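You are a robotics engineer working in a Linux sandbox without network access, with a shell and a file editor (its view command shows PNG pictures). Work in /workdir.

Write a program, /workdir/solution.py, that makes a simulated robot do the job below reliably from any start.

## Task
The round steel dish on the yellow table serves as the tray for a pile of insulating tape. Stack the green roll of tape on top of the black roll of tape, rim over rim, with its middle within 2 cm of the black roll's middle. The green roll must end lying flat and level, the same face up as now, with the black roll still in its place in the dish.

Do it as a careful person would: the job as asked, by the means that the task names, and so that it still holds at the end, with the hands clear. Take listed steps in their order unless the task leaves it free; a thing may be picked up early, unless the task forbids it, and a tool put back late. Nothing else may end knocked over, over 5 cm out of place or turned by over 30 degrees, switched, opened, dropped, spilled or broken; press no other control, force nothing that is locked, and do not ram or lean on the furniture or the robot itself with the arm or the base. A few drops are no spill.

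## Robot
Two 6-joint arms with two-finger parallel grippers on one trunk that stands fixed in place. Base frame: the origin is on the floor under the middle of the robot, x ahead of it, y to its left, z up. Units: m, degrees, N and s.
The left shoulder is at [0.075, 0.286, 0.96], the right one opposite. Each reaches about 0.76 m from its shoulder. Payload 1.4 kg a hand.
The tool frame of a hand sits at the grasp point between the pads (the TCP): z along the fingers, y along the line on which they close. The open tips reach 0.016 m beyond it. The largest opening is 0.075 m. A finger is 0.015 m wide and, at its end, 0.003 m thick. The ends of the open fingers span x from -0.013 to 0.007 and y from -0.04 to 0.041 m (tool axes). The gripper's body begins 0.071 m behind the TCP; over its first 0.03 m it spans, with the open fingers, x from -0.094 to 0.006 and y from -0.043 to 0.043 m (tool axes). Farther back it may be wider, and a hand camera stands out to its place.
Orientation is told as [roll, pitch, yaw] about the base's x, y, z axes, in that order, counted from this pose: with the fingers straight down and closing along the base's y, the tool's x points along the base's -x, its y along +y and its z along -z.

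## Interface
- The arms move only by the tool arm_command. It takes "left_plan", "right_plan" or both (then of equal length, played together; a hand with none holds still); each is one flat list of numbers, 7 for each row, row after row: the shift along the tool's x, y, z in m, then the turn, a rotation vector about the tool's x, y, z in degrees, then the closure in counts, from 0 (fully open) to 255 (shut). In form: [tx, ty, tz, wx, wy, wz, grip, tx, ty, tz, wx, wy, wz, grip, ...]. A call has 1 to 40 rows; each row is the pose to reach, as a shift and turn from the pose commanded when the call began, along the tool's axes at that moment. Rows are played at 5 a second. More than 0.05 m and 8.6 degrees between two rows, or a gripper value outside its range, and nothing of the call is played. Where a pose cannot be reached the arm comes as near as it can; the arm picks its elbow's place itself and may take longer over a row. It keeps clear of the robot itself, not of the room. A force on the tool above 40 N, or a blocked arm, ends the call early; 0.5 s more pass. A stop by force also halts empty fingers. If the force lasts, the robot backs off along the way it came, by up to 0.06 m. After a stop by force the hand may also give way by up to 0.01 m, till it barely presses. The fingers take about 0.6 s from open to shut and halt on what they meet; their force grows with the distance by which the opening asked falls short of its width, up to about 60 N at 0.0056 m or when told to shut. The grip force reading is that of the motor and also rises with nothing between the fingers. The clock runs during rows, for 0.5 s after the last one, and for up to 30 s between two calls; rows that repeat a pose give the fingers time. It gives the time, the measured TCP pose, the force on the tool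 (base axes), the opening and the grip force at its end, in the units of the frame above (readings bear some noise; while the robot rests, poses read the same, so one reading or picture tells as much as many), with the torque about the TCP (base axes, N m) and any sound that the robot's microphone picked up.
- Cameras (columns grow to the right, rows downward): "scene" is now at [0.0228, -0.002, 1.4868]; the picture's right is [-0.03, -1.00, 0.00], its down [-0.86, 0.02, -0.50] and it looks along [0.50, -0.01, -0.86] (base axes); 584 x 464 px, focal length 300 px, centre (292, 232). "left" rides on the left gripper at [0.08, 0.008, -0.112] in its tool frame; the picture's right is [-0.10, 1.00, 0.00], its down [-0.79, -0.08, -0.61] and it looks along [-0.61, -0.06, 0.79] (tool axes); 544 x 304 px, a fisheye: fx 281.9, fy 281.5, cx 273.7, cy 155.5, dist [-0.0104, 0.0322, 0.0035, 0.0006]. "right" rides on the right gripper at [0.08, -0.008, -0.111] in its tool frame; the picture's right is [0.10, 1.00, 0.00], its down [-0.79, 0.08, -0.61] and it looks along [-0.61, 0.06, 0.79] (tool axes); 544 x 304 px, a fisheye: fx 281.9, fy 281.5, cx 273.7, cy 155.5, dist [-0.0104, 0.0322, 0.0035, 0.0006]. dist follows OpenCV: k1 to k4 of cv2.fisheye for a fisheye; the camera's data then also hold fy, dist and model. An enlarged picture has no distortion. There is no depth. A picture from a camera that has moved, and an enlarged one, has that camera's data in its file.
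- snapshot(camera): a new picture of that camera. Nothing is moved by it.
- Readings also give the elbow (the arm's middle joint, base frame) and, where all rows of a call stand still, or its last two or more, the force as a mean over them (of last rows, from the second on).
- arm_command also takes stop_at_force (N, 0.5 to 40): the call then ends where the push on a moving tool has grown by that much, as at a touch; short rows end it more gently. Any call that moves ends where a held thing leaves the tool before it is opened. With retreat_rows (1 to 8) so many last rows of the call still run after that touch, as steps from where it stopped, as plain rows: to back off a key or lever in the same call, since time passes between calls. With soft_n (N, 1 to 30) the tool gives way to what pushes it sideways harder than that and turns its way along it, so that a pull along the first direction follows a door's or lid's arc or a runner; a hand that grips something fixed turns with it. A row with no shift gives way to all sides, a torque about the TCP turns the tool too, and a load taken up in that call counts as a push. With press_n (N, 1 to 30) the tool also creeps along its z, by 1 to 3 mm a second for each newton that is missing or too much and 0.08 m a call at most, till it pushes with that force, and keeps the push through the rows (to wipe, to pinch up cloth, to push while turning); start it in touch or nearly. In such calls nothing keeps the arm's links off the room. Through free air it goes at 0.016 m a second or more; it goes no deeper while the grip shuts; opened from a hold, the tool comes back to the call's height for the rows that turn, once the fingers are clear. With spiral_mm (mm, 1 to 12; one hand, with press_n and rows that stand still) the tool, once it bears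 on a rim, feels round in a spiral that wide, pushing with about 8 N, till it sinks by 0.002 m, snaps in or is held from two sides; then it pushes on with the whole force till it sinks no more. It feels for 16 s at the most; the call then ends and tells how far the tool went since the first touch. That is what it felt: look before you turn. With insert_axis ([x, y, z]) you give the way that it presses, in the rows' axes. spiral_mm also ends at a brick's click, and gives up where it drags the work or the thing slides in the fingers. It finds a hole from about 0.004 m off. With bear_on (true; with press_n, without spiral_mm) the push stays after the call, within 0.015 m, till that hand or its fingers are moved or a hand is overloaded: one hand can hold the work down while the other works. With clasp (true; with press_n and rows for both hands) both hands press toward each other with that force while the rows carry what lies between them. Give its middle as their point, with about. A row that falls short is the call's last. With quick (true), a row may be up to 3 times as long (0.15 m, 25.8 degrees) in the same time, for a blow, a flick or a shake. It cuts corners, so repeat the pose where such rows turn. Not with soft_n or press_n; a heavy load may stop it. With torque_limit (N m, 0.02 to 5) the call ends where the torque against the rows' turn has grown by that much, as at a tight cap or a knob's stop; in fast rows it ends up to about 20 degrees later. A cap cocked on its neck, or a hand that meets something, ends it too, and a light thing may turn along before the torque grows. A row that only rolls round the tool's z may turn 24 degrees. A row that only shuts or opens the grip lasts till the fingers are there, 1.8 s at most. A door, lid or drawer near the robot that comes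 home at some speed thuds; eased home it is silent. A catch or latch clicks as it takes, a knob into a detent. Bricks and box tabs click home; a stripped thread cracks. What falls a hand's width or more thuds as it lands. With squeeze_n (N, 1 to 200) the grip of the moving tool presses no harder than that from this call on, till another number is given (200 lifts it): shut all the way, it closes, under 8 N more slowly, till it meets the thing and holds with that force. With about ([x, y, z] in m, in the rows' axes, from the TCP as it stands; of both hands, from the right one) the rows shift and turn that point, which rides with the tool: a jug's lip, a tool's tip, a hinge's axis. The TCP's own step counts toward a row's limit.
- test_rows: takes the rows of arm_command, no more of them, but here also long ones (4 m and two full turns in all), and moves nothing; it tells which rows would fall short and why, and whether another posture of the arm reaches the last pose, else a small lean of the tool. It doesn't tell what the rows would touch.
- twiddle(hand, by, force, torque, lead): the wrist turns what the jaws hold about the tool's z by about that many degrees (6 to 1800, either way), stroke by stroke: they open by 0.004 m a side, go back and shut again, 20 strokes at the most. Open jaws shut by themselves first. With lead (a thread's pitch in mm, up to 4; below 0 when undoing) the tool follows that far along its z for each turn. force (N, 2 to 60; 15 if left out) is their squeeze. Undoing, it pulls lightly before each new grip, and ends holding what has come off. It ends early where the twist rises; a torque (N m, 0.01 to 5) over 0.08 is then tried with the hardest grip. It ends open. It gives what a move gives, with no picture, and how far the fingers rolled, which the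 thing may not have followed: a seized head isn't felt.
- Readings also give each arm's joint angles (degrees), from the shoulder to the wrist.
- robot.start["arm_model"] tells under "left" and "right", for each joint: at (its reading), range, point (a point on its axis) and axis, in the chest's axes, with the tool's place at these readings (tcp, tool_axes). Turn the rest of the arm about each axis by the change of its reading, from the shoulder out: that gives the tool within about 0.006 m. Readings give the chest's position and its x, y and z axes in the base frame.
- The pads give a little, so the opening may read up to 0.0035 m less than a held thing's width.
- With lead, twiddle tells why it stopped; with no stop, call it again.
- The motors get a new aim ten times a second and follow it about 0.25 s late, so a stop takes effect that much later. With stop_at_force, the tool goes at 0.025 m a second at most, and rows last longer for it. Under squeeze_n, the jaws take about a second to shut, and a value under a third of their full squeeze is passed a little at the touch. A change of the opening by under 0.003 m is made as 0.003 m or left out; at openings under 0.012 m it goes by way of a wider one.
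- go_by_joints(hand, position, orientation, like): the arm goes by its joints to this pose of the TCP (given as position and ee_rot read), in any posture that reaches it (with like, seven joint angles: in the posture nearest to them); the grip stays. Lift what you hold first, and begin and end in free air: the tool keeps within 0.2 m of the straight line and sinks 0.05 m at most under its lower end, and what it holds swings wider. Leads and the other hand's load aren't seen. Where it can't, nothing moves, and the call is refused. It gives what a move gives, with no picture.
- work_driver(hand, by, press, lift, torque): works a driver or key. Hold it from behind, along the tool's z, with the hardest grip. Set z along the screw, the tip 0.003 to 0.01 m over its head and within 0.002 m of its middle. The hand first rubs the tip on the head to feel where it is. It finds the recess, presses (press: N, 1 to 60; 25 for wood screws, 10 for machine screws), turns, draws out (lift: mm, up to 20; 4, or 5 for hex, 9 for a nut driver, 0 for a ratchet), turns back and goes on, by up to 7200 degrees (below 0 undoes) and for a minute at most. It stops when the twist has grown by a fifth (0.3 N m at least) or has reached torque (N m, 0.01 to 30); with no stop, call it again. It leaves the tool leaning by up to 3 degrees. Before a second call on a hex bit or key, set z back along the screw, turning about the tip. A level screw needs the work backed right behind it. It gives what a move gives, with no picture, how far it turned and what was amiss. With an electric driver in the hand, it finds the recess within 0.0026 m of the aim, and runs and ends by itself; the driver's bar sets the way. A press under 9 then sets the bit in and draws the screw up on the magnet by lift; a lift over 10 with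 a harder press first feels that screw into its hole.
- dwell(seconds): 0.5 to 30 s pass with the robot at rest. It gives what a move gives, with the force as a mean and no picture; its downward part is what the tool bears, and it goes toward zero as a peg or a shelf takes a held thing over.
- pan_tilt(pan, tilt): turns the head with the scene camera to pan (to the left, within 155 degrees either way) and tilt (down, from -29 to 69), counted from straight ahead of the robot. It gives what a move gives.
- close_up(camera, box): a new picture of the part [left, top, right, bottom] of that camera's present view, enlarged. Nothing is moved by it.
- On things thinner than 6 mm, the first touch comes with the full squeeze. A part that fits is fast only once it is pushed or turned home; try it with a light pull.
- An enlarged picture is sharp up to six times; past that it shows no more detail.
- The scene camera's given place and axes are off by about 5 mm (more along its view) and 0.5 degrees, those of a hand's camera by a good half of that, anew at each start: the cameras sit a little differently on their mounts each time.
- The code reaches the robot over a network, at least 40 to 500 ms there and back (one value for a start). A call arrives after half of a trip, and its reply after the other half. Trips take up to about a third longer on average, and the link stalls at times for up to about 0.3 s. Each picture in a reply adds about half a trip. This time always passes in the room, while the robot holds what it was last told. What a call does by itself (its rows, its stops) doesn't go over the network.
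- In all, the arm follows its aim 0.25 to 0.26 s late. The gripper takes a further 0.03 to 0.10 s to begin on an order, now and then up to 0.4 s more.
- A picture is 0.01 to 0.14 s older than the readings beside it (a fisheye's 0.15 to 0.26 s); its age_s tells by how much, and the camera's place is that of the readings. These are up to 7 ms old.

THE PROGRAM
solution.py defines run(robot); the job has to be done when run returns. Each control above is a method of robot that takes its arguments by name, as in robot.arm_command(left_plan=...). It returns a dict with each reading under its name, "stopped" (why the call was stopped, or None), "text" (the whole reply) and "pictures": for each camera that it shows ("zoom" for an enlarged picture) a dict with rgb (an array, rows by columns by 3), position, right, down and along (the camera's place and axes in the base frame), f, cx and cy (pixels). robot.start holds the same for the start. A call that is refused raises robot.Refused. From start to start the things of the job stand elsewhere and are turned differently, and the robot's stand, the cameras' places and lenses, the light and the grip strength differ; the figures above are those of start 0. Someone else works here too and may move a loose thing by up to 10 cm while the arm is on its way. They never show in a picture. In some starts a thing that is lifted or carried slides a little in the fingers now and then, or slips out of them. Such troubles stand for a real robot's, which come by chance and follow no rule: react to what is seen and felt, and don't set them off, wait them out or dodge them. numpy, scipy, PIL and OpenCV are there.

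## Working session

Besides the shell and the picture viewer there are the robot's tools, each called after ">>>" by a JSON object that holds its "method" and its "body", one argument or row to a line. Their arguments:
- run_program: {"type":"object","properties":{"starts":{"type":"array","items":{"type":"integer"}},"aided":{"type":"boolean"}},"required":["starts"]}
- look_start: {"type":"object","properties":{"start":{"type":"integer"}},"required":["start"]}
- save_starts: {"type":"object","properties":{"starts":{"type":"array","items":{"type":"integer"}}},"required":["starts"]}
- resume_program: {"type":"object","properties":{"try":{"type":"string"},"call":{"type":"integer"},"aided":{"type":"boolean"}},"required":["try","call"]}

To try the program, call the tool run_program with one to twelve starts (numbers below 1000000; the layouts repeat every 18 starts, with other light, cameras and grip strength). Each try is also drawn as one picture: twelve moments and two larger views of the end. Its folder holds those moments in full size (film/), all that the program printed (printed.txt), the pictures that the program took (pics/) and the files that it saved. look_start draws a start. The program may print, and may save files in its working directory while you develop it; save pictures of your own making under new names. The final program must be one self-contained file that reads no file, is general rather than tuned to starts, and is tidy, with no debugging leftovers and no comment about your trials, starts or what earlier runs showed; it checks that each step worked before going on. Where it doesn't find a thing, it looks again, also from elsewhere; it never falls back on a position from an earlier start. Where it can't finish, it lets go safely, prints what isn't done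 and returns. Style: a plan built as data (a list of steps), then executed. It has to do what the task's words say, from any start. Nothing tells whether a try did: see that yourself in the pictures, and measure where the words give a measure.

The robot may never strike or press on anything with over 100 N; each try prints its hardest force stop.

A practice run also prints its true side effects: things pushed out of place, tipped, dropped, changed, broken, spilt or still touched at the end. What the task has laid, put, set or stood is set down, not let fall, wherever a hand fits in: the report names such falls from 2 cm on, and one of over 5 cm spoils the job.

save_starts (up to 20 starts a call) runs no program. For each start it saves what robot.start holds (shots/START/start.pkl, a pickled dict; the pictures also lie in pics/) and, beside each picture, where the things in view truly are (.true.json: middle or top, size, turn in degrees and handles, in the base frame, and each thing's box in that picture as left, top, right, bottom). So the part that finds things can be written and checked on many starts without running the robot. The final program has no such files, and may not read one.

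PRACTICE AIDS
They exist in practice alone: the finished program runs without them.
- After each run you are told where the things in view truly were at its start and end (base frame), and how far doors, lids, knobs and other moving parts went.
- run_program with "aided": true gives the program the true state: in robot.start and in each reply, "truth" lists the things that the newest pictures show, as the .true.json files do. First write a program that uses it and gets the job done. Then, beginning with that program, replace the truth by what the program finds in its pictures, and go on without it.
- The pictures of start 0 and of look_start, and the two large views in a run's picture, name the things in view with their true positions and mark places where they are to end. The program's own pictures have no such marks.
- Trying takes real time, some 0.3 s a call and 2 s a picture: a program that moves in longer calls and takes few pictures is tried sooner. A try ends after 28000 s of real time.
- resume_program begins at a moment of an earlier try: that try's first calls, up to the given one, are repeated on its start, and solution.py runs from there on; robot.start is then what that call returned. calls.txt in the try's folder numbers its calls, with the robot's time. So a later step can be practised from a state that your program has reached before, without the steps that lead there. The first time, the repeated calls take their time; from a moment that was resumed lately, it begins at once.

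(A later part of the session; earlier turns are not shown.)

```bash
cd /workdir && sed -n 680,1100p core.py
```

```text
        across = np.linalg.norm(np.cross(miss, unit(self.black.top - self.table.seen_from)))
        return self.laid and lies_flat(self.green) and across < (0.025 if self.pile_checked else 0.009)

    def clear_view(self):
        for arm in self.arms:
            if np.linalg.norm(arm.reading.position - arm.rest.position) > 0.04:
                if arm.reading.position[2] < arm.rest.position[2] - 0.11:
                    arm.move(shifted(backed(arm.pose, 0.04), 0.05 * UP))
                arm.move(arm.rest)

    # ----- choosing how to work

    def cost_of(self, arm, pose, opening):
        """What speaks against a pose: little room round the hand, or the dish before its camera."""
        hull, housing = (pose.position + points @ pose.axes.T for points in (arm.hull(opening), arm.housing()))
        room = self.table.room(hull)
        if room < 0.004 or self.table.headroom(housing) < 0.012 or self.table.meets_black_roll(hull):
            return np.inf
        sight = np.linspace(arm.mount.position, TIP, 25)[:-5]
        return 1500 * max(0, 0.025 - room) + 8 * (self.table.room(pose.position + sight @ pose.axes.T) < 0.003)

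    def stances(self, way, roll, arms):
        """For each arm and lean, the cheapest stance within reach, as (cost, arm, stance), in order of cost."""
        rated, done = [], set()
        for arm, lean, swerve, spin in product(arms, way.leans, way.swerves, way.spins):
            stance = Stance(arm.chain.heading_to(roll.top) + swerve, lean, spin)
            pose = way.pose_of(roll, stance)
            cost = way.lean_cost(stance, pose) + 0.25 * abs(swerve) + self.cost_of(arm, pose, way.opening)
            rated.append((cost, arm, stance, shifted(pose, self.offset)))
        for cost, arm, stance, pose in sorted(rated, key=lambda entry: entry[0]):
            if (cost < np.inf and (arm, stance.lean) not in done
                    and arm.reaches(pose, way.spare) and arm.reaches(backed(pose, way.approach), 0)):
                done.add((arm, stance.lean))
                yield cost, arm, stance

    def choose_rest(self, arm, held, seat, spare=0.005):
        """The cost and the stance to set the held roll on the seat."""
        cost, _, stance = next(self.stances(way_to_rest(held, spare), seat, [arm]), (np.inf, None, None))
        return cost, stance

    def choose(self, way, arms):
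        """The best arm and stance to get hold of the green roll; a grasp must also reach the black one."""
        least, best = np.inf, (None, None)
        for cost, arm, stance in self.stances(way, self.green, arms):
            if way.opening == 0:
                return arm, stance
            if cost >= least:
                break
            held = in_tool(way.pose_of(self.green, stance), self.green)
            cost += self.choose_rest(arm, held, self.black, way.spare)[0]
            if cost < least:
                least, best = cost, (arm, stance)
        return best

    def choose_slide(self, way):
        """The short slide that brings the green roll well within the arm's reach."""
        arm, start = self.arm, way.pose_of(self.green, self.stance)

        def cost(slide):
            distance = np.linalg.norm(level(self.green.top + slide - arm.chain.points[0]))
            return max(distance, 0.62) + 0.15 * np.linalg.norm(slide)

        def suits(shift):
            pose = shifted(start, shift)
            return (self.table.gaps(self.green.top + shift) > min(0.02, self.table.gaps(self.green.top) - 0.002)
                    and self.cost_of(arm, pose, 0) < np.inf and arm.reaches(shifted(pose, self.offset), 0))

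        for slide in sorted(self.table.shifts_to_free_spots(self.green.top), key=cost):
            if all(suits(share * slide) for share in (0.25, 0.5, 0.75, 1)):
                return slide
        raise Setback("there is no free table to pull the green roll onto")

    def plan(self):
        """The steps that the table calls for, as it was last seen."""
        self.laid = self.pile_checked = False
        for way in (GRASP, HOOK, DRAG) if lies_flat(self.green, 15) else (GRASP_TILTED,):
            self.arm, self.stance = self.choose(way, self.arms)
            if self.arm:
                break
        else:
            raise Setback("neither arm can get at the green roll")
        if way.opening == 0:
            return [Step("come near the green roll", self.come_near, (way,)),
                    Step("shut the fingers", self.arm.set_grip, (SHUT,)),
                    Step("look closely at the roll", self.inspect, (way,)),
                    Step("put the fingertips to it", self.close_in, (way,)),
                    Step("pull it nearer", self.pull, (way,)),
                    Step("lift the fingers off it", self.let_go_safely)]
        return [Step("come near the green roll", self.come_near, (way,)),
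                Step("look closely at it", self.inspect, (way,)),
                Step("put the fingers round it", self.close_in, (way,)),
                Step("grip it", self.grip),
                Step("lift it", self.lift),
                Step("carry it over the black roll", self.carry),
                Step("set it down", self.set_down),
                Step("let go", self.let_go),
                Step("check the pile", self.check_pile)]

    # ----- the steps

    def follow_target(self):
        """Look at the green roll again; it has to lie where it lay."""
        before, self.target = self.target, self.arm.locate(self.arm.view(), "green", self.target)
        if not near(before.top, 0.015)(self.target):
            raise Setback("the green roll has moved")

    def come_near(self, way):
        arm = self.arm
        self.target = Roll(self.green.top + self.offset, self.green.normal)
        arm.move(backed(way.pose_of(self.target, self.stance), APPROACH))
        self.target = arm.locate(arm.view(), "green", self.target)
        if not near(self.green.top, 0.035)(self.target):
            raise Setback("the green roll has moved")

    def inspect(self, way):
        """Measure the roll's place with the hand camera, and choose the stance again with that."""
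        arm = self.arm
        arm.move(backed(way.pose_of(self.target, self.stance), 0.1))
        self.follow_target()
        self.offset = self.target.top - self.green.top
        stance = self.choose(way._replace(spins=[self.stance.spin], spare=way.spare / 2), [arm])[1]
        if stance is None:
            raise Setback("the green roll lies too far out for this stance")
        self.stance = stance
        arm.move(backed(way.pose_of(self.target, stance), 0.07))
        self.follow_target()

    def close_in(self, way):
        """Line up just short of the roll, then go the rest of the way."""
        arm = self.arm
        for distance in (0.037, 0.033, 0.03):
            arm.move(backed(way.pose_of(self.target, self.stance), distance), speed=0.08, trim=True)
            self.follow_target()
            miss = (way.pose_of(self.target, self.stance).position - arm.pose.position) @ arm.pose.axes
            if abs(miss[1]) < 0.003 and abs(miss[0]) < 0.006:
                break
        arm.move(way.pose_of(self.target, self.stance), speed=0.04, trim=True)

    def grip(self):
        arm = self.arm
        for last in (False, False, True):
            self.target = arm.locate(arm.view(), "green", self.target, may_hide=True)
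            pose = grasp_pose(self.target, self.stance)
            miss = pose.position - arm.pose.position
            if np.linalg.norm(miss) > (0.012 if last else 0.02):
                raise Setback("the fingers are not round the green roll")
            too_high = -miss @ self.target.normal
            if last or too_high < 0.003 and np.linalg.norm(miss + too_high * self.target.normal) < 0.006:
                break
            arm.move(pose, speed=0.04, trim=True)
        arm.set_grip(SHUT)
        if abs(arm.width - 2 * ROLL_RADIUS) > 0.007:
            raise Setback("the fingers have not shut on the green roll")
        self.held, self.taken_at = in_tool(arm.pose, self.target), arm.pose

    def lift(self):
        """Raise the roll above the dish's rim; the arm lags on its way up, so measure how far it got."""
        arm, heading = self.arm, direction(self.stance.heading)
        height = self.table.height + self.offset[2] + CARRY_HEIGHT
        for trim, back in ((False, 0.012), (True, 0.004), (True, 0.004)):
            roll = in_base(arm.pose, self.held)
            lowest = (roll.top - ROLL_HEIGHT * roll.normal + ROLL_RADIUS * spokes(roll.normal))[:, 2].min()
            if lowest > height - 0.005:
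                return
            arm.move(shifted(arm.pose, (height - lowest) * UP - back * heading), speed=0.08, trim=trim)
            self.held = arm.held_roll(arm.view(), self.held)

    def over_seat(self, height):
        """The pose that holds the green roll level at that height above the black one."""
        stance = self.choose_rest(self.arm, self.held, self.black)[1]
        if stance is None:
            raise Setback("the green roll cannot be set down as it is held")
        self.stance = stance
        return shifted(rest_pose(self.held, self.seat, stance), height * UP)

    def carry(self):
        arm = self.arm
        self.seat = Roll(self.black.top + self.offset, UP)
        for height, back in ((0.045, 0.02), (0.03, 0.005)):
            pose = self.over_seat(height)
            arm.move(shifted(pose, -back * direction(self.stance.heading)), speed=0.12, trim=True)
            view = arm.view()
            self.held = arm.held_roll(view, self.held)
            hidden = arm.pose.position[2] < pose.position[2] - 0.005
            self.seat = arm.locate(view, "black", self.seat, may_hide=hidden and height < 0.04)
            if near(self.black.top + self.offset, 0.015)(self.seat):
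                self.offset = self.seat.top - self.black.top
            else:
                self.black = Roll(self.seat.top - self.offset, UP)
                self.table.dish = self.black.top

    def set_down(self):
        arm = self.arm
        for height in (0.012, -0.002, -0.003, -0.004):
            pose = self.over_seat(height)
            arm.move(pose, speed=0.03, trim=True)
            self.held = arm.held_roll(arm.view(), self.held)
            miss = arm.pose.position - rest_pose(self.held, self.seat, self.stance).position
            if miss[2] < 0.004 and (height < 0 or np.linalg.norm(level(miss)) < 0.005):
                break
        if np.linalg.norm(level(miss)) > 0.012 or miss[2] > 0.008:
            raise Setback("the green roll does not come to rest on the black one")
        self.laid = True

    def let_go(self):
        arm = self.arm
        self.held = None
        arm.set_grip(OPEN)
        arm.move(shifted(backed(arm.pose, 0.05), 0.02 * UP), speed=0.06)

    def check_pile(self):
        expected, skew = Roll(self.seat.top + ROLL_HEIGHT * UP, UP), self.arm.skew
        roll = self.arm.locate(self.arm.view(), "green", expected)
        tilt = np.linalg.norm(rotation_vector(skew.T @ self.arm.skew)) + angle_between(roll.normal, UP)
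        miss = roll.top - expected.top
        if np.linalg.norm(level(miss)) > 0.012 or abs(miss[2]) > 0.008 or tilt > 5:
            raise Setback("the green roll does not lie squarely on the black one")
        self.pile_checked = True

    def pull(self, way):
        self.arm.move(shifted(way.pose_of(self.target, self.stance), self.choose_slide(way)), speed=0.04)

    def put_aside(self):
        """Lower the held roll onto free table near where it was taken from, or else back to that very place."""
        arm, start, pose = self.arm, np.r_[self.green.top[:2], self.table.height], self.taken_at
        shifts = [np.zeros(3)] * int(self.table.gaps(start) > 0.01) + self.table.shifts_to_free_spots(start)
        for shift in shifts[::10]:
            stance = self.choose_rest(arm, self.held, Roll(start + shift, UP))[1]
            if stance:
                pose = rest_pose(self.held, Roll(start + shift + self.offset, UP), stance)
                break
        self.lift()
        arm.move(shifted(pose, CARRY_HEIGHT * UP), speed=0.12, trim=True)
        arm.move(shifted(pose, 0.015 * UP), speed=0.06)
        arm.move(shifted(pose, -0.003 * UP), speed=0.03, trim=True)

    def let_go_safely(self):
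        """Free the hand: a lifted roll is set down first, and empty fingers rise before they open."""
        arm = self.arm
        if arm is None or arm.grip == OPEN:
            return
        arm.set_grip(SHUT)
        if not arm.holds():
            arm.move(shifted(backed(arm.pose, 0.01), 0.06 * UP), speed=0.08)
        elif self.held:
            self.put_aside()
        self.let_go()


def execute(robot, steps):
    for step in steps:
        try:
            step.action(*step.arguments)
        except (Setback, robot.Refused) as trouble:
            raise Setback(f"could not {step.name}: {trouble}") from trouble


def run(robot):
    job = Job(robot)
    take_stock = [Step("let go safely", job.let_go_safely),
                  Step("take the hands away", job.clear_view),
                  Step("find the rolls", job.survey)]
    troubles = []
    for rounds_left in range(ROUNDS, -1, -1):
        try:
            execute(robot, take_stock)
            if job.is_stacked():
                print("The green roll lies on the black one.")
                return
            if rounds_left == 0 or any(troubles.count(trouble) >= PATIENCE for trouble in troubles):
                break
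            execute(robot, job.plan())
        except Setback as trouble:
            print(trouble)
            troubles.append(str(trouble))
    print("Not done: the green roll is not stacked on the black one.")
```

```bash
cd /workdir && cp core.py solution.py && python -m pyflakes solution.py 2>&1 | head; grep -n "truth\|open(" solution.py; python -c "import solution"; cp core.py core_v5.py
```

```text
python3.13: No module named pyflakes
```

>>> {"method": "run_program", "body": {
  "starts": [100,101,102,103,104,105,106,107,108],
  "aided": false
}}

```text
start 100: the program ran to its end; ended at 62 s after 39 calls; force stops 0; side effects: none; picture: runs/020_start100/film.png
truly, at the start (base frame, m): insulating tape middle [0.584, -0.127, 0.769], turned -43.0 degrees; insulating tape middle [0.624, 0.069, 0.783], turned -45.0 degrees; masking tape middle [0.444, 0.171, 0.772], turned -45.0 degrees; steel parts dish middle [0.624, 0.069, 0.781], turned -45.0 degrees; left table drawer middle [0.336, 0.357, 0.658], slid to 0.0 (shut 0.0, open 0.34)
truly, at the end (base frame, m): insulating tape middle [0.624, 0.07, 0.802], turned -28.0 degrees; insulating tape middle [0.624, 0.069, 0.783], turned -45.0 degrees; masking tape middle [0.444, 0.171, 0.772], turned -45.0 degrees; left table drawer middle [0.336, 0.357, 0.658], slid to 0.0 (shut 0.0, open 0.34); socket switch middle [0.299, 0.613, 0.794], turned to -12.0 degrees (shut -12.0, open 12.0); spinner knob middle [0.607, 0.496, 0.777], turned -45.0 degrees
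truly, parts that move: left table drawer slides from 0 (shut) to 340 (open) mm: 0 at the start, 0 to 0 on the way, 0 at the end; socket switch turns from -12 (shut) to 12 (open) degrees: -12 at the start, -12 to -12 on the way, -12 at the end; right table drawer slides from 0 (shut) to 340 (open) mm: 0 at the start, 0 to 0 on the way, 0 at the end; ring clasp turns from 0 (shut) to 70 (open) degrees: 50 at the start, 50 to 50 on the way, 50 at the end; motor shaft turns from 0 (shut) to 360 (open) degrees: 0 at the start, 0 to 0 on the way, 0 at the end
The green roll lies on the black one.

start 101: the program ran to its end; ended at 62 s after 52 calls; force stops 0; side effects: none; picture: runs/020_start101/film.png
truly, at the start (base frame, m): insulating tape middle [0.573, -0.095, 0.769], turned 11.0 degrees; insulating tape middle [0.474, 0.218, 0.783], turned -45.0 degrees; masking tape middle [0.294, 0.321, 0.772], turned -45.0 degrees; steel parts dish middle [0.474, 0.218, 0.781], turned -45.0 degrees; left table drawer middle [0.336, 0.357, 0.658], slid to 0.0 (shut 0.0, open 0.34)
truly, at the end (base frame, m): insulating tape middle [0.479, 0.219, 0.802], turned 33.0 degrees; insulating tape middle [0.474, 0.218, 0.783], turned -45.0 degrees; masking tape middle [0.294, 0.321, 0.772], turned -45.0 degrees; steel parts dish middle [0.474, 0.218, 0.781], turned -45.0 degrees; left table drawer middle [0.336, 0.357, 0.658], slid to 0.0 (shut 0.0, open 0.34); socket switch middle [0.299, 0.613, 0.794], turned to -12.0 degrees (shut -12.0, open 12.0); spinner knob middle [0.607, 0.496, 0.777], turned -45.0 degrees
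truly, parts that move: left table drawer slides from 0 (shut) to 340 (open) mm: 0 at the start, 0 to 0 on the way, 0 at the end; socket switch turns from -12 (shut) to 12 (open) degrees: -12 at the start, -12 to -12 on the way, -12 at the end; right table drawer slides from 0 (shut) to 340 (open) mm: 0 at the start, 0 to 0 on the way, 0 at the end; tilt knob turns from -180 (shut) to 90 (open) degrees: -0 at the start, -0 to -0 on the way, -0 at the end; motor shaft turns from 0 (shut) to 360 (open) degrees: 0 at the start, 0 to 0 on the way, 0 at the end
could not look closely at it: the green roll has moved
The green roll lies on the black one.

start 102: the program ran to its end; ended at 58 s after 54 calls; force stops 0; side effects: none; picture: runs/020_start102/film.png
truly, at the start (base frame, m): insulating tape middle [0.657, -0.108, 0.769], turned 86.0 degrees; insulating tape middle [0.463, 0.159, 0.783], turned -45.0 degrees; masking tape middle [0.283, 0.262, 0.772], turned -45.0 degrees; steel parts dish middle [0.463, 0.159, 0.781], turned -45.0 degrees; left table drawer middle [0.3, 0.322, 0.658], slid to 0.0 (shut 0.0, open 0.34); right table drawer middle [0.686, -0.064, 0.658], slid to 0.0 (shut 0.0, open 0.34); cover screw middle [0.518, 0.465, 0.767], turned 120.0 degrees
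truly, at the end (base frame, m): insulating tape middle [0.463, 0.161, 0.802], turned 109.0 degrees; insulating tape middle [0.463, 0.159, 0.783], turned -45.0 degrees; masking tape middle [0.283, 0.262, 0.772], turned -45.0 degrees; socket switch middle [0.263, 0.577, 0.794], turned to -12.0 degrees (shut -12.0, open 12.0); left table drawer middle [0.3, 0.322, 0.658], slid to 0.0 (shut 0.0, open 0.34); steel parts dish middle [0.463, 0.159, 0.781], turned -45.0 degrees; spinner knob middle [0.572, 0.461, 0.777], turned -45.0 degrees; parts tub middle [0.558, 0.501, 0.78], turned 173.0 degrees; guard nut middle [0.577, 0.523, 0.77], turned -37.0 degrees
truly, parts that move: left table drawer slides from 0 (shut) to 340 (open) mm: 0 at the start, 0 to 0 on the way, 0 at the end; right table drawer slides from 0 (shut) to 340 (open) mm: 0 at the start, 0 to 0 on the way, 0 at the end; socket switch turns from -12 (shut) to 12 (open) degrees: -12 at the start, -12 to -12 on the way, -12 at the end; ring clasp turns from 0 (shut) to 70 (open) degrees: 50 at the start, 50 to 50 on the way, 50 at the end; tilt knob turns from -180 (shut) to 90 (open) degrees: -0 at the start, -0 to -0 on the way, -0 at the end; motor shaft turns from 0 (shut) to 360 (open) degrees: 0 at the start, 0 to 0 on the way, 0 at the end
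could not look closely at it: the green roll has moved
The green roll lies on the black one.

start 103: the program ran to its end; ended at 44 s after 41 calls; force stops 0; side effects: none; picture: runs/020_start103/film.png
truly, at the start (base frame, m): insulating tape middle [0.624, -0.037, 0.769], turned 99.0 degrees; insulating tape middle [0.497, 0.144, 0.783], turned -45.0 degrees; masking tape middle [0.317, 0.246, 0.772], turned -45.0 degrees; steel parts dish middle [0.497, 0.144, 0.781], turned -45.0 degrees; left table drawer middle [0.336, 0.357, 0.658], slid to 0.0 (shut 0.0, open 0.34)
truly, at the end (base frame, m): insulating tape middle [0.498, 0.145, 0.802], turned 122.0 degrees; insulating tape middle [0.497, 0.144, 0.783], turned -45.0 degrees; masking tape middle [0.317, 0.246, 0.772], turned -45.0 degrees; left table drawer middle [0.336, 0.357, 0.658], slid to 0.0 (shut 0.0, open 0.34); socket switch middle [0.299, 0.613, 0.794], turned to -12.0 degrees (shut -12.0, open 12.0); steel parts dish middle [0.497, 0.144, 0.781], turned -45.0 degrees; spinner knob middle [0.607, 0.496, 0.777], turned -45.0 degrees
truly, parts that move: left table drawer slides from 0 (shut) to 340 (open) mm: 0 at the start, 0 to 0 on the way, 0 at the end; socket switch turns from -12 (shut) to 12 (open) degrees: -12 at the start, -12 to -12 on the way, -12 at the end; right table drawer slides from 0 (shut) to 340 (open) mm: 0 at the start, 0 to 0 on the way, 0 at the end; ring clasp turns from 0 (shut) to 70 (open) degrees: 50 at the start, 50 to 50 on the way, 50 at the end
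The green roll lies on the black one.

start 104: the program ran to its end; ended at 51 s after 39 calls; force stops 0; side effects: none; picture: runs/020_start104/film.png
truly, at the start (base frame, m): insulating tape middle [0.66, 0.004, 0.769], turned 102.0 degrees; insulating tape middle [0.537, 0.156, 0.783], turned -45.0 degrees; masking tape middle [0.357, 0.258, 0.772], turned -45.0 degrees; steel parts dish middle [0.537, 0.156, 0.781], turned -45.0 degrees; left table drawer middle [0.406, 0.286, 0.658], slid to 0.0 (shut 0.0, open 0.34); socket switch middle [0.369, 0.542, 0.794], turned to -12.0 degrees (shut -12.0, open 12.0)
truly, at the end (base frame, m): insulating tape middle [0.542, 0.155, 0.802], turned 111.0 degrees; insulating tape middle [0.537, 0.156, 0.783], turned -45.0 degrees; masking tape middle [0.357, 0.258, 0.772], turned -45.0 degrees; socket switch middle [0.369, 0.542, 0.794], turned to -12.0 degrees (shut -12.0, open 12.0); left table drawer middle [0.406, 0.286, 0.658], slid to 0.0 (shut 0.0, open 0.34); steel parts dish middle [0.537, 0.156, 0.781], turned -45.0 degrees
truly, parts that move: left table drawer slides from 0 (shut) to 340 (open) mm: 0 at the start, 0 to 0 on the way, 0 at the end; socket switch turns from -12 (shut) to 12 (open) degrees: -12 at the start, -12 to -12 on the way, -12 at the end; right table drawer slides from 0 (shut) to 340 (open) mm: 0 at the start, 0 to 0 on the way, 0 at the end; ring clasp turns from 0 (shut) to 70 (open) degrees: 50 at the start, 50 to 50 on the way, 50 at the end; tilt knob turns from -180 (shut) to 90 (open) degrees: -0 at the start, -0 to -0 on the way, -0 at the end
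The green roll lies on the black one.

start 105: the program ran to its end; ended at 56 s after 39 calls; force stops 0; side effects: none; picture: runs/020_start105/film.png
truly, at the start (base frame, m): insulating tape middle [0.72, -0.185, 0.769], turned -132.0 degrees; insulating tape middle [0.598, 0.095, 0.783], turned -45.0 degrees; masking tape middle [0.418, 0.197, 0.772], turned -45.0 degrees; steel parts dish middle [0.598, 0.095, 0.781], turned -45.0 degrees; left table drawer middle [0.336, 0.357, 0.658], slid to 0.0 (shut 0.0, open 0.34)
truly, at the end (base frame, m): insulating tape middle [0.599, 0.096, 0.802], turned -104.0 degrees; insulating tape middle [0.598, 0.095, 0.783], turned -45.0 degrees; masking tape middle [0.418, 0.197, 0.772], turned -45.0 degrees; left table drawer middle [0.336, 0.357, 0.658], slid to 0.0 (shut 0.0, open 0.34); socket switch middle [0.299, 0.613, 0.794], turned to -12.0 degrees (shut -12.0, open 12.0); spinner knob middle [0.607, 0.496, 0.777], turned -45.0 degrees
truly, parts that move: left table drawer slides from 0 (shut) to 340 (open) mm: 0 at the start, 0 to 0 on the way, 0 at the end; socket switch turns from -12 (shut) to 12 (open) degrees: -12 at the start, -12 to -12 on the way, -12 at the end; right table drawer slides from 0 (shut) to 340 (open) mm: 0 at the start, 0 to 0 on the way, 0 at the end; ring clasp turns from 0 (shut) to 70 (open) degrees: 50 at the start, 50 to 50 on the way, 50 at the end; motor shaft turns from 0 (shut) to 360 (open) degrees: 0 at the start, 0 to 0 on the way, 0 at the end
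The green roll lies on the black one.

start 106: the program ran to its end; ended at 58 s after 39 calls; force stops 0; side effects: none; picture: runs/020_start106/film.png
truly, at the start (base frame, m): insulating tape middle [0.486, -0.165, 0.769], turned 14.0 degrees; insulating tape middle [0.452, 0.1, 0.783], turned -45.0 degrees; masking tape middle [0.271, 0.202, 0.772], turned -45.0 degrees; steel parts dish middle [0.452, 0.1, 0.781], turned -45.0 degrees; left table drawer middle [0.3, 0.251, 0.658], slid to 0.0 (shut 0.0, open 0.34)
truly, at the end (base frame, m): insulating tape middle [0.458, 0.099, 0.802], turned 35.0 degrees; insulating tape middle [0.452, 0.1, 0.783], turned -45.0 degrees; masking tape middle [0.271, 0.202, 0.772], turned -45.0 degrees; socket switch middle [0.263, 0.507, 0.794], turned to -12.0 degrees (shut -12.0, open 12.0); left table drawer middle [0.3, 0.251, 0.658], slid to 0.0 (shut 0.0, open 0.34); steel parts dish middle [0.452, 0.1, 0.781], turned -45.0 degrees; spinner knob middle [0.571, 0.39, 0.777], turned -45.0 degrees; parts tub middle [0.558, 0.43, 0.78], turned 173.0 degrees; guard nut middle [0.577, 0.453, 0.77], turned -37.0 degrees; off button middle [0.531, 0.596, 0.837], slid to -0.0 (shut 0.0, open 0.007); low speed button middle [0.545, 0.583, 0.839], slid to -0.0 (shut 0.0, open 0.007); medium speed button middle [0.559, 0.57, 0.841], slid to -0.0 (shut 0.0, open 0.007); high speed button middle [0.573, 0.557, 0.843], slid to -0.0 (shut 0.0, open 0.007)
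truly, parts that move: left table drawer slides from 0 (shut) to 340 (open) mm: 0 at the start, 0 to 0 on the way, 0 at the end; socket switch turns from -12 (shut) to 12 (open) degrees: -12 at the start, -12 to -12 on the way, -12 at the end; off button slides from 0 (shut) to 7 (open) mm: -0 at the start, -0 to -0 on the way, -0 at the end; low speed button slides from 0 (shut) to 7 (open) mm: -0 at the start, -0 to -0 on the way, -0 at the end; medium speed button slides from 0 (shut) to 7 (open) mm: -0 at the start, -0 to -0 on the way, -0 at the end; high speed button slides from 0 (shut) to 7 (open) mm: -0 at the start, -0 to -0 on the way, -0 at the end; right table drawer slides from 0 (shut) to 340 (open) mm: 0 at the start, 0 to 0 on the way, 0 at the end; tilt knob turns from -180 (shut) to 90 (open) degrees: -0 at the start, -0 to -0 on the way, -0 at the end
The green roll lies on the black one.

start 107: the program ran to its end; ended at 139 s after 81 calls; force stops 0; side effects: none; picture: runs/020_start107/film.png
truly, at the start (base frame, m): insulating tape middle [0.711, -0.03, 0.769], turned 88.0 degrees; insulating tape middle [0.558, 0.063, 0.783], turned -45.0 degrees; masking tape middle [0.378, 0.165, 0.772], turned -45.0 degrees; steel parts dish middle [0.558, 0.063, 0.781], turned -45.0 degrees; left table drawer middle [0.406, 0.286, 0.658], slid to 0.0 (shut 0.0, open 0.34); socket switch middle [0.369, 0.542, 0.794], turned to -12.0 degrees (shut -12.0, open 12.0); spinner knob middle [0.678, 0.425, 0.777], turned -45.0 degrees
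truly, at the end (base frame, m): insulating tape middle [0.559, 0.064, 0.802], turned 102.0 degrees; insulating tape middle [0.558, 0.063, 0.783], turned -45.0 degrees; masking tape middle [0.378, 0.165, 0.772], turned -45.0 degrees; socket switch middle [0.369, 0.542, 0.794], turned to -12.0 degrees (shut -12.0, open 12.0); left table drawer middle [0.406, 0.286, 0.658], slid to 0.0 (shut 0.0, open 0.34)
truly, parts that move: left table drawer slides from 0 (shut) to 340 (open) mm: 0 at the start, 0 to 0 on the way, 0 at the end; socket switch turns from -12 (shut) to 12 (open) degrees: -12 at the start, -12 to -12 on the way, -12 at the end; right table drawer slides from 0 (shut) to 340 (open) mm: 0 at the start, 0 to 0 on the way, 0 at the end; ring clasp turns from 0 (shut) to 70 (open) degrees: 50 at the start, 50 to 50 on the way, 50 at the end
could not put the fingertips to it: the right hand does not see the green roll where it lay
The green roll lies on the black one.

start 108: the program ran to its end; ended at 69 s after 52 calls; force stops 0; side effects: none; picture: runs/020_start108/film.png
truly, at the start (base frame, m): insulating tape middle [0.596, -0.158, 0.769], turned 13.0 degrees; insulating tape middle [0.496, 0.126, 0.783], turned -45.0 degrees; masking tape middle [0.316, 0.228, 0.772], turned -45.0 degrees; steel parts dish middle [0.496, 0.126, 0.781], turned -45.0 degrees; left table drawer middle [0.336, 0.286, 0.658], slid to 0.0 (shut 0.0, open 0.34)
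truly, at the end (base frame, m): insulating tape middle [0.497, 0.127, 0.802], turned 46.0 degrees; insulating tape middle [0.496, 0.126, 0.783], turned -45.0 degrees; masking tape middle [0.316, 0.228, 0.772], turned -45.0 degrees; socket switch middle [0.299, 0.542, 0.794], turned to -12.0 degrees (shut -12.0, open 12.0); left table drawer middle [0.336, 0.286, 0.658], slid to 0.0 (shut 0.0, open 0.34); steel parts dish middle [0.496, 0.126, 0.781], turned -45.0 degrees; spinner knob middle [0.607, 0.425, 0.777], turned -45.0 degrees; parts tub middle [0.594, 0.465, 0.78], turned 173.0 degrees
truly, parts that move: left table drawer slides from 0 (shut) to 340 (open) mm: 0 at the start, 0 to 0 on the way, 0 at the end; socket switch turns from -12 (shut) to 12 (open) degrees: -12 at the start, -12 to -12 on the way, -12 at the end; right table drawer slides from 0 (shut) to 340 (open) mm: 0 at the start, 0 to 0 on the way, 0 at the end; ring clasp turns from 0 (shut) to 70 (open) degrees: 50 at the start, 50 to 50 on the way, 50 at the end; tilt knob turns from -180 (shut) to 90 (open) degrees: -0 at the start, -0 to -0 on the way, -0 at the end; motor shaft turns from 0 (shut) to 360 (open) degrees: 0 at the start, 0 to 0 on the way, 0 at the end
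could not look closely at it: the green roll has moved
The green roll lies on the black one.
```

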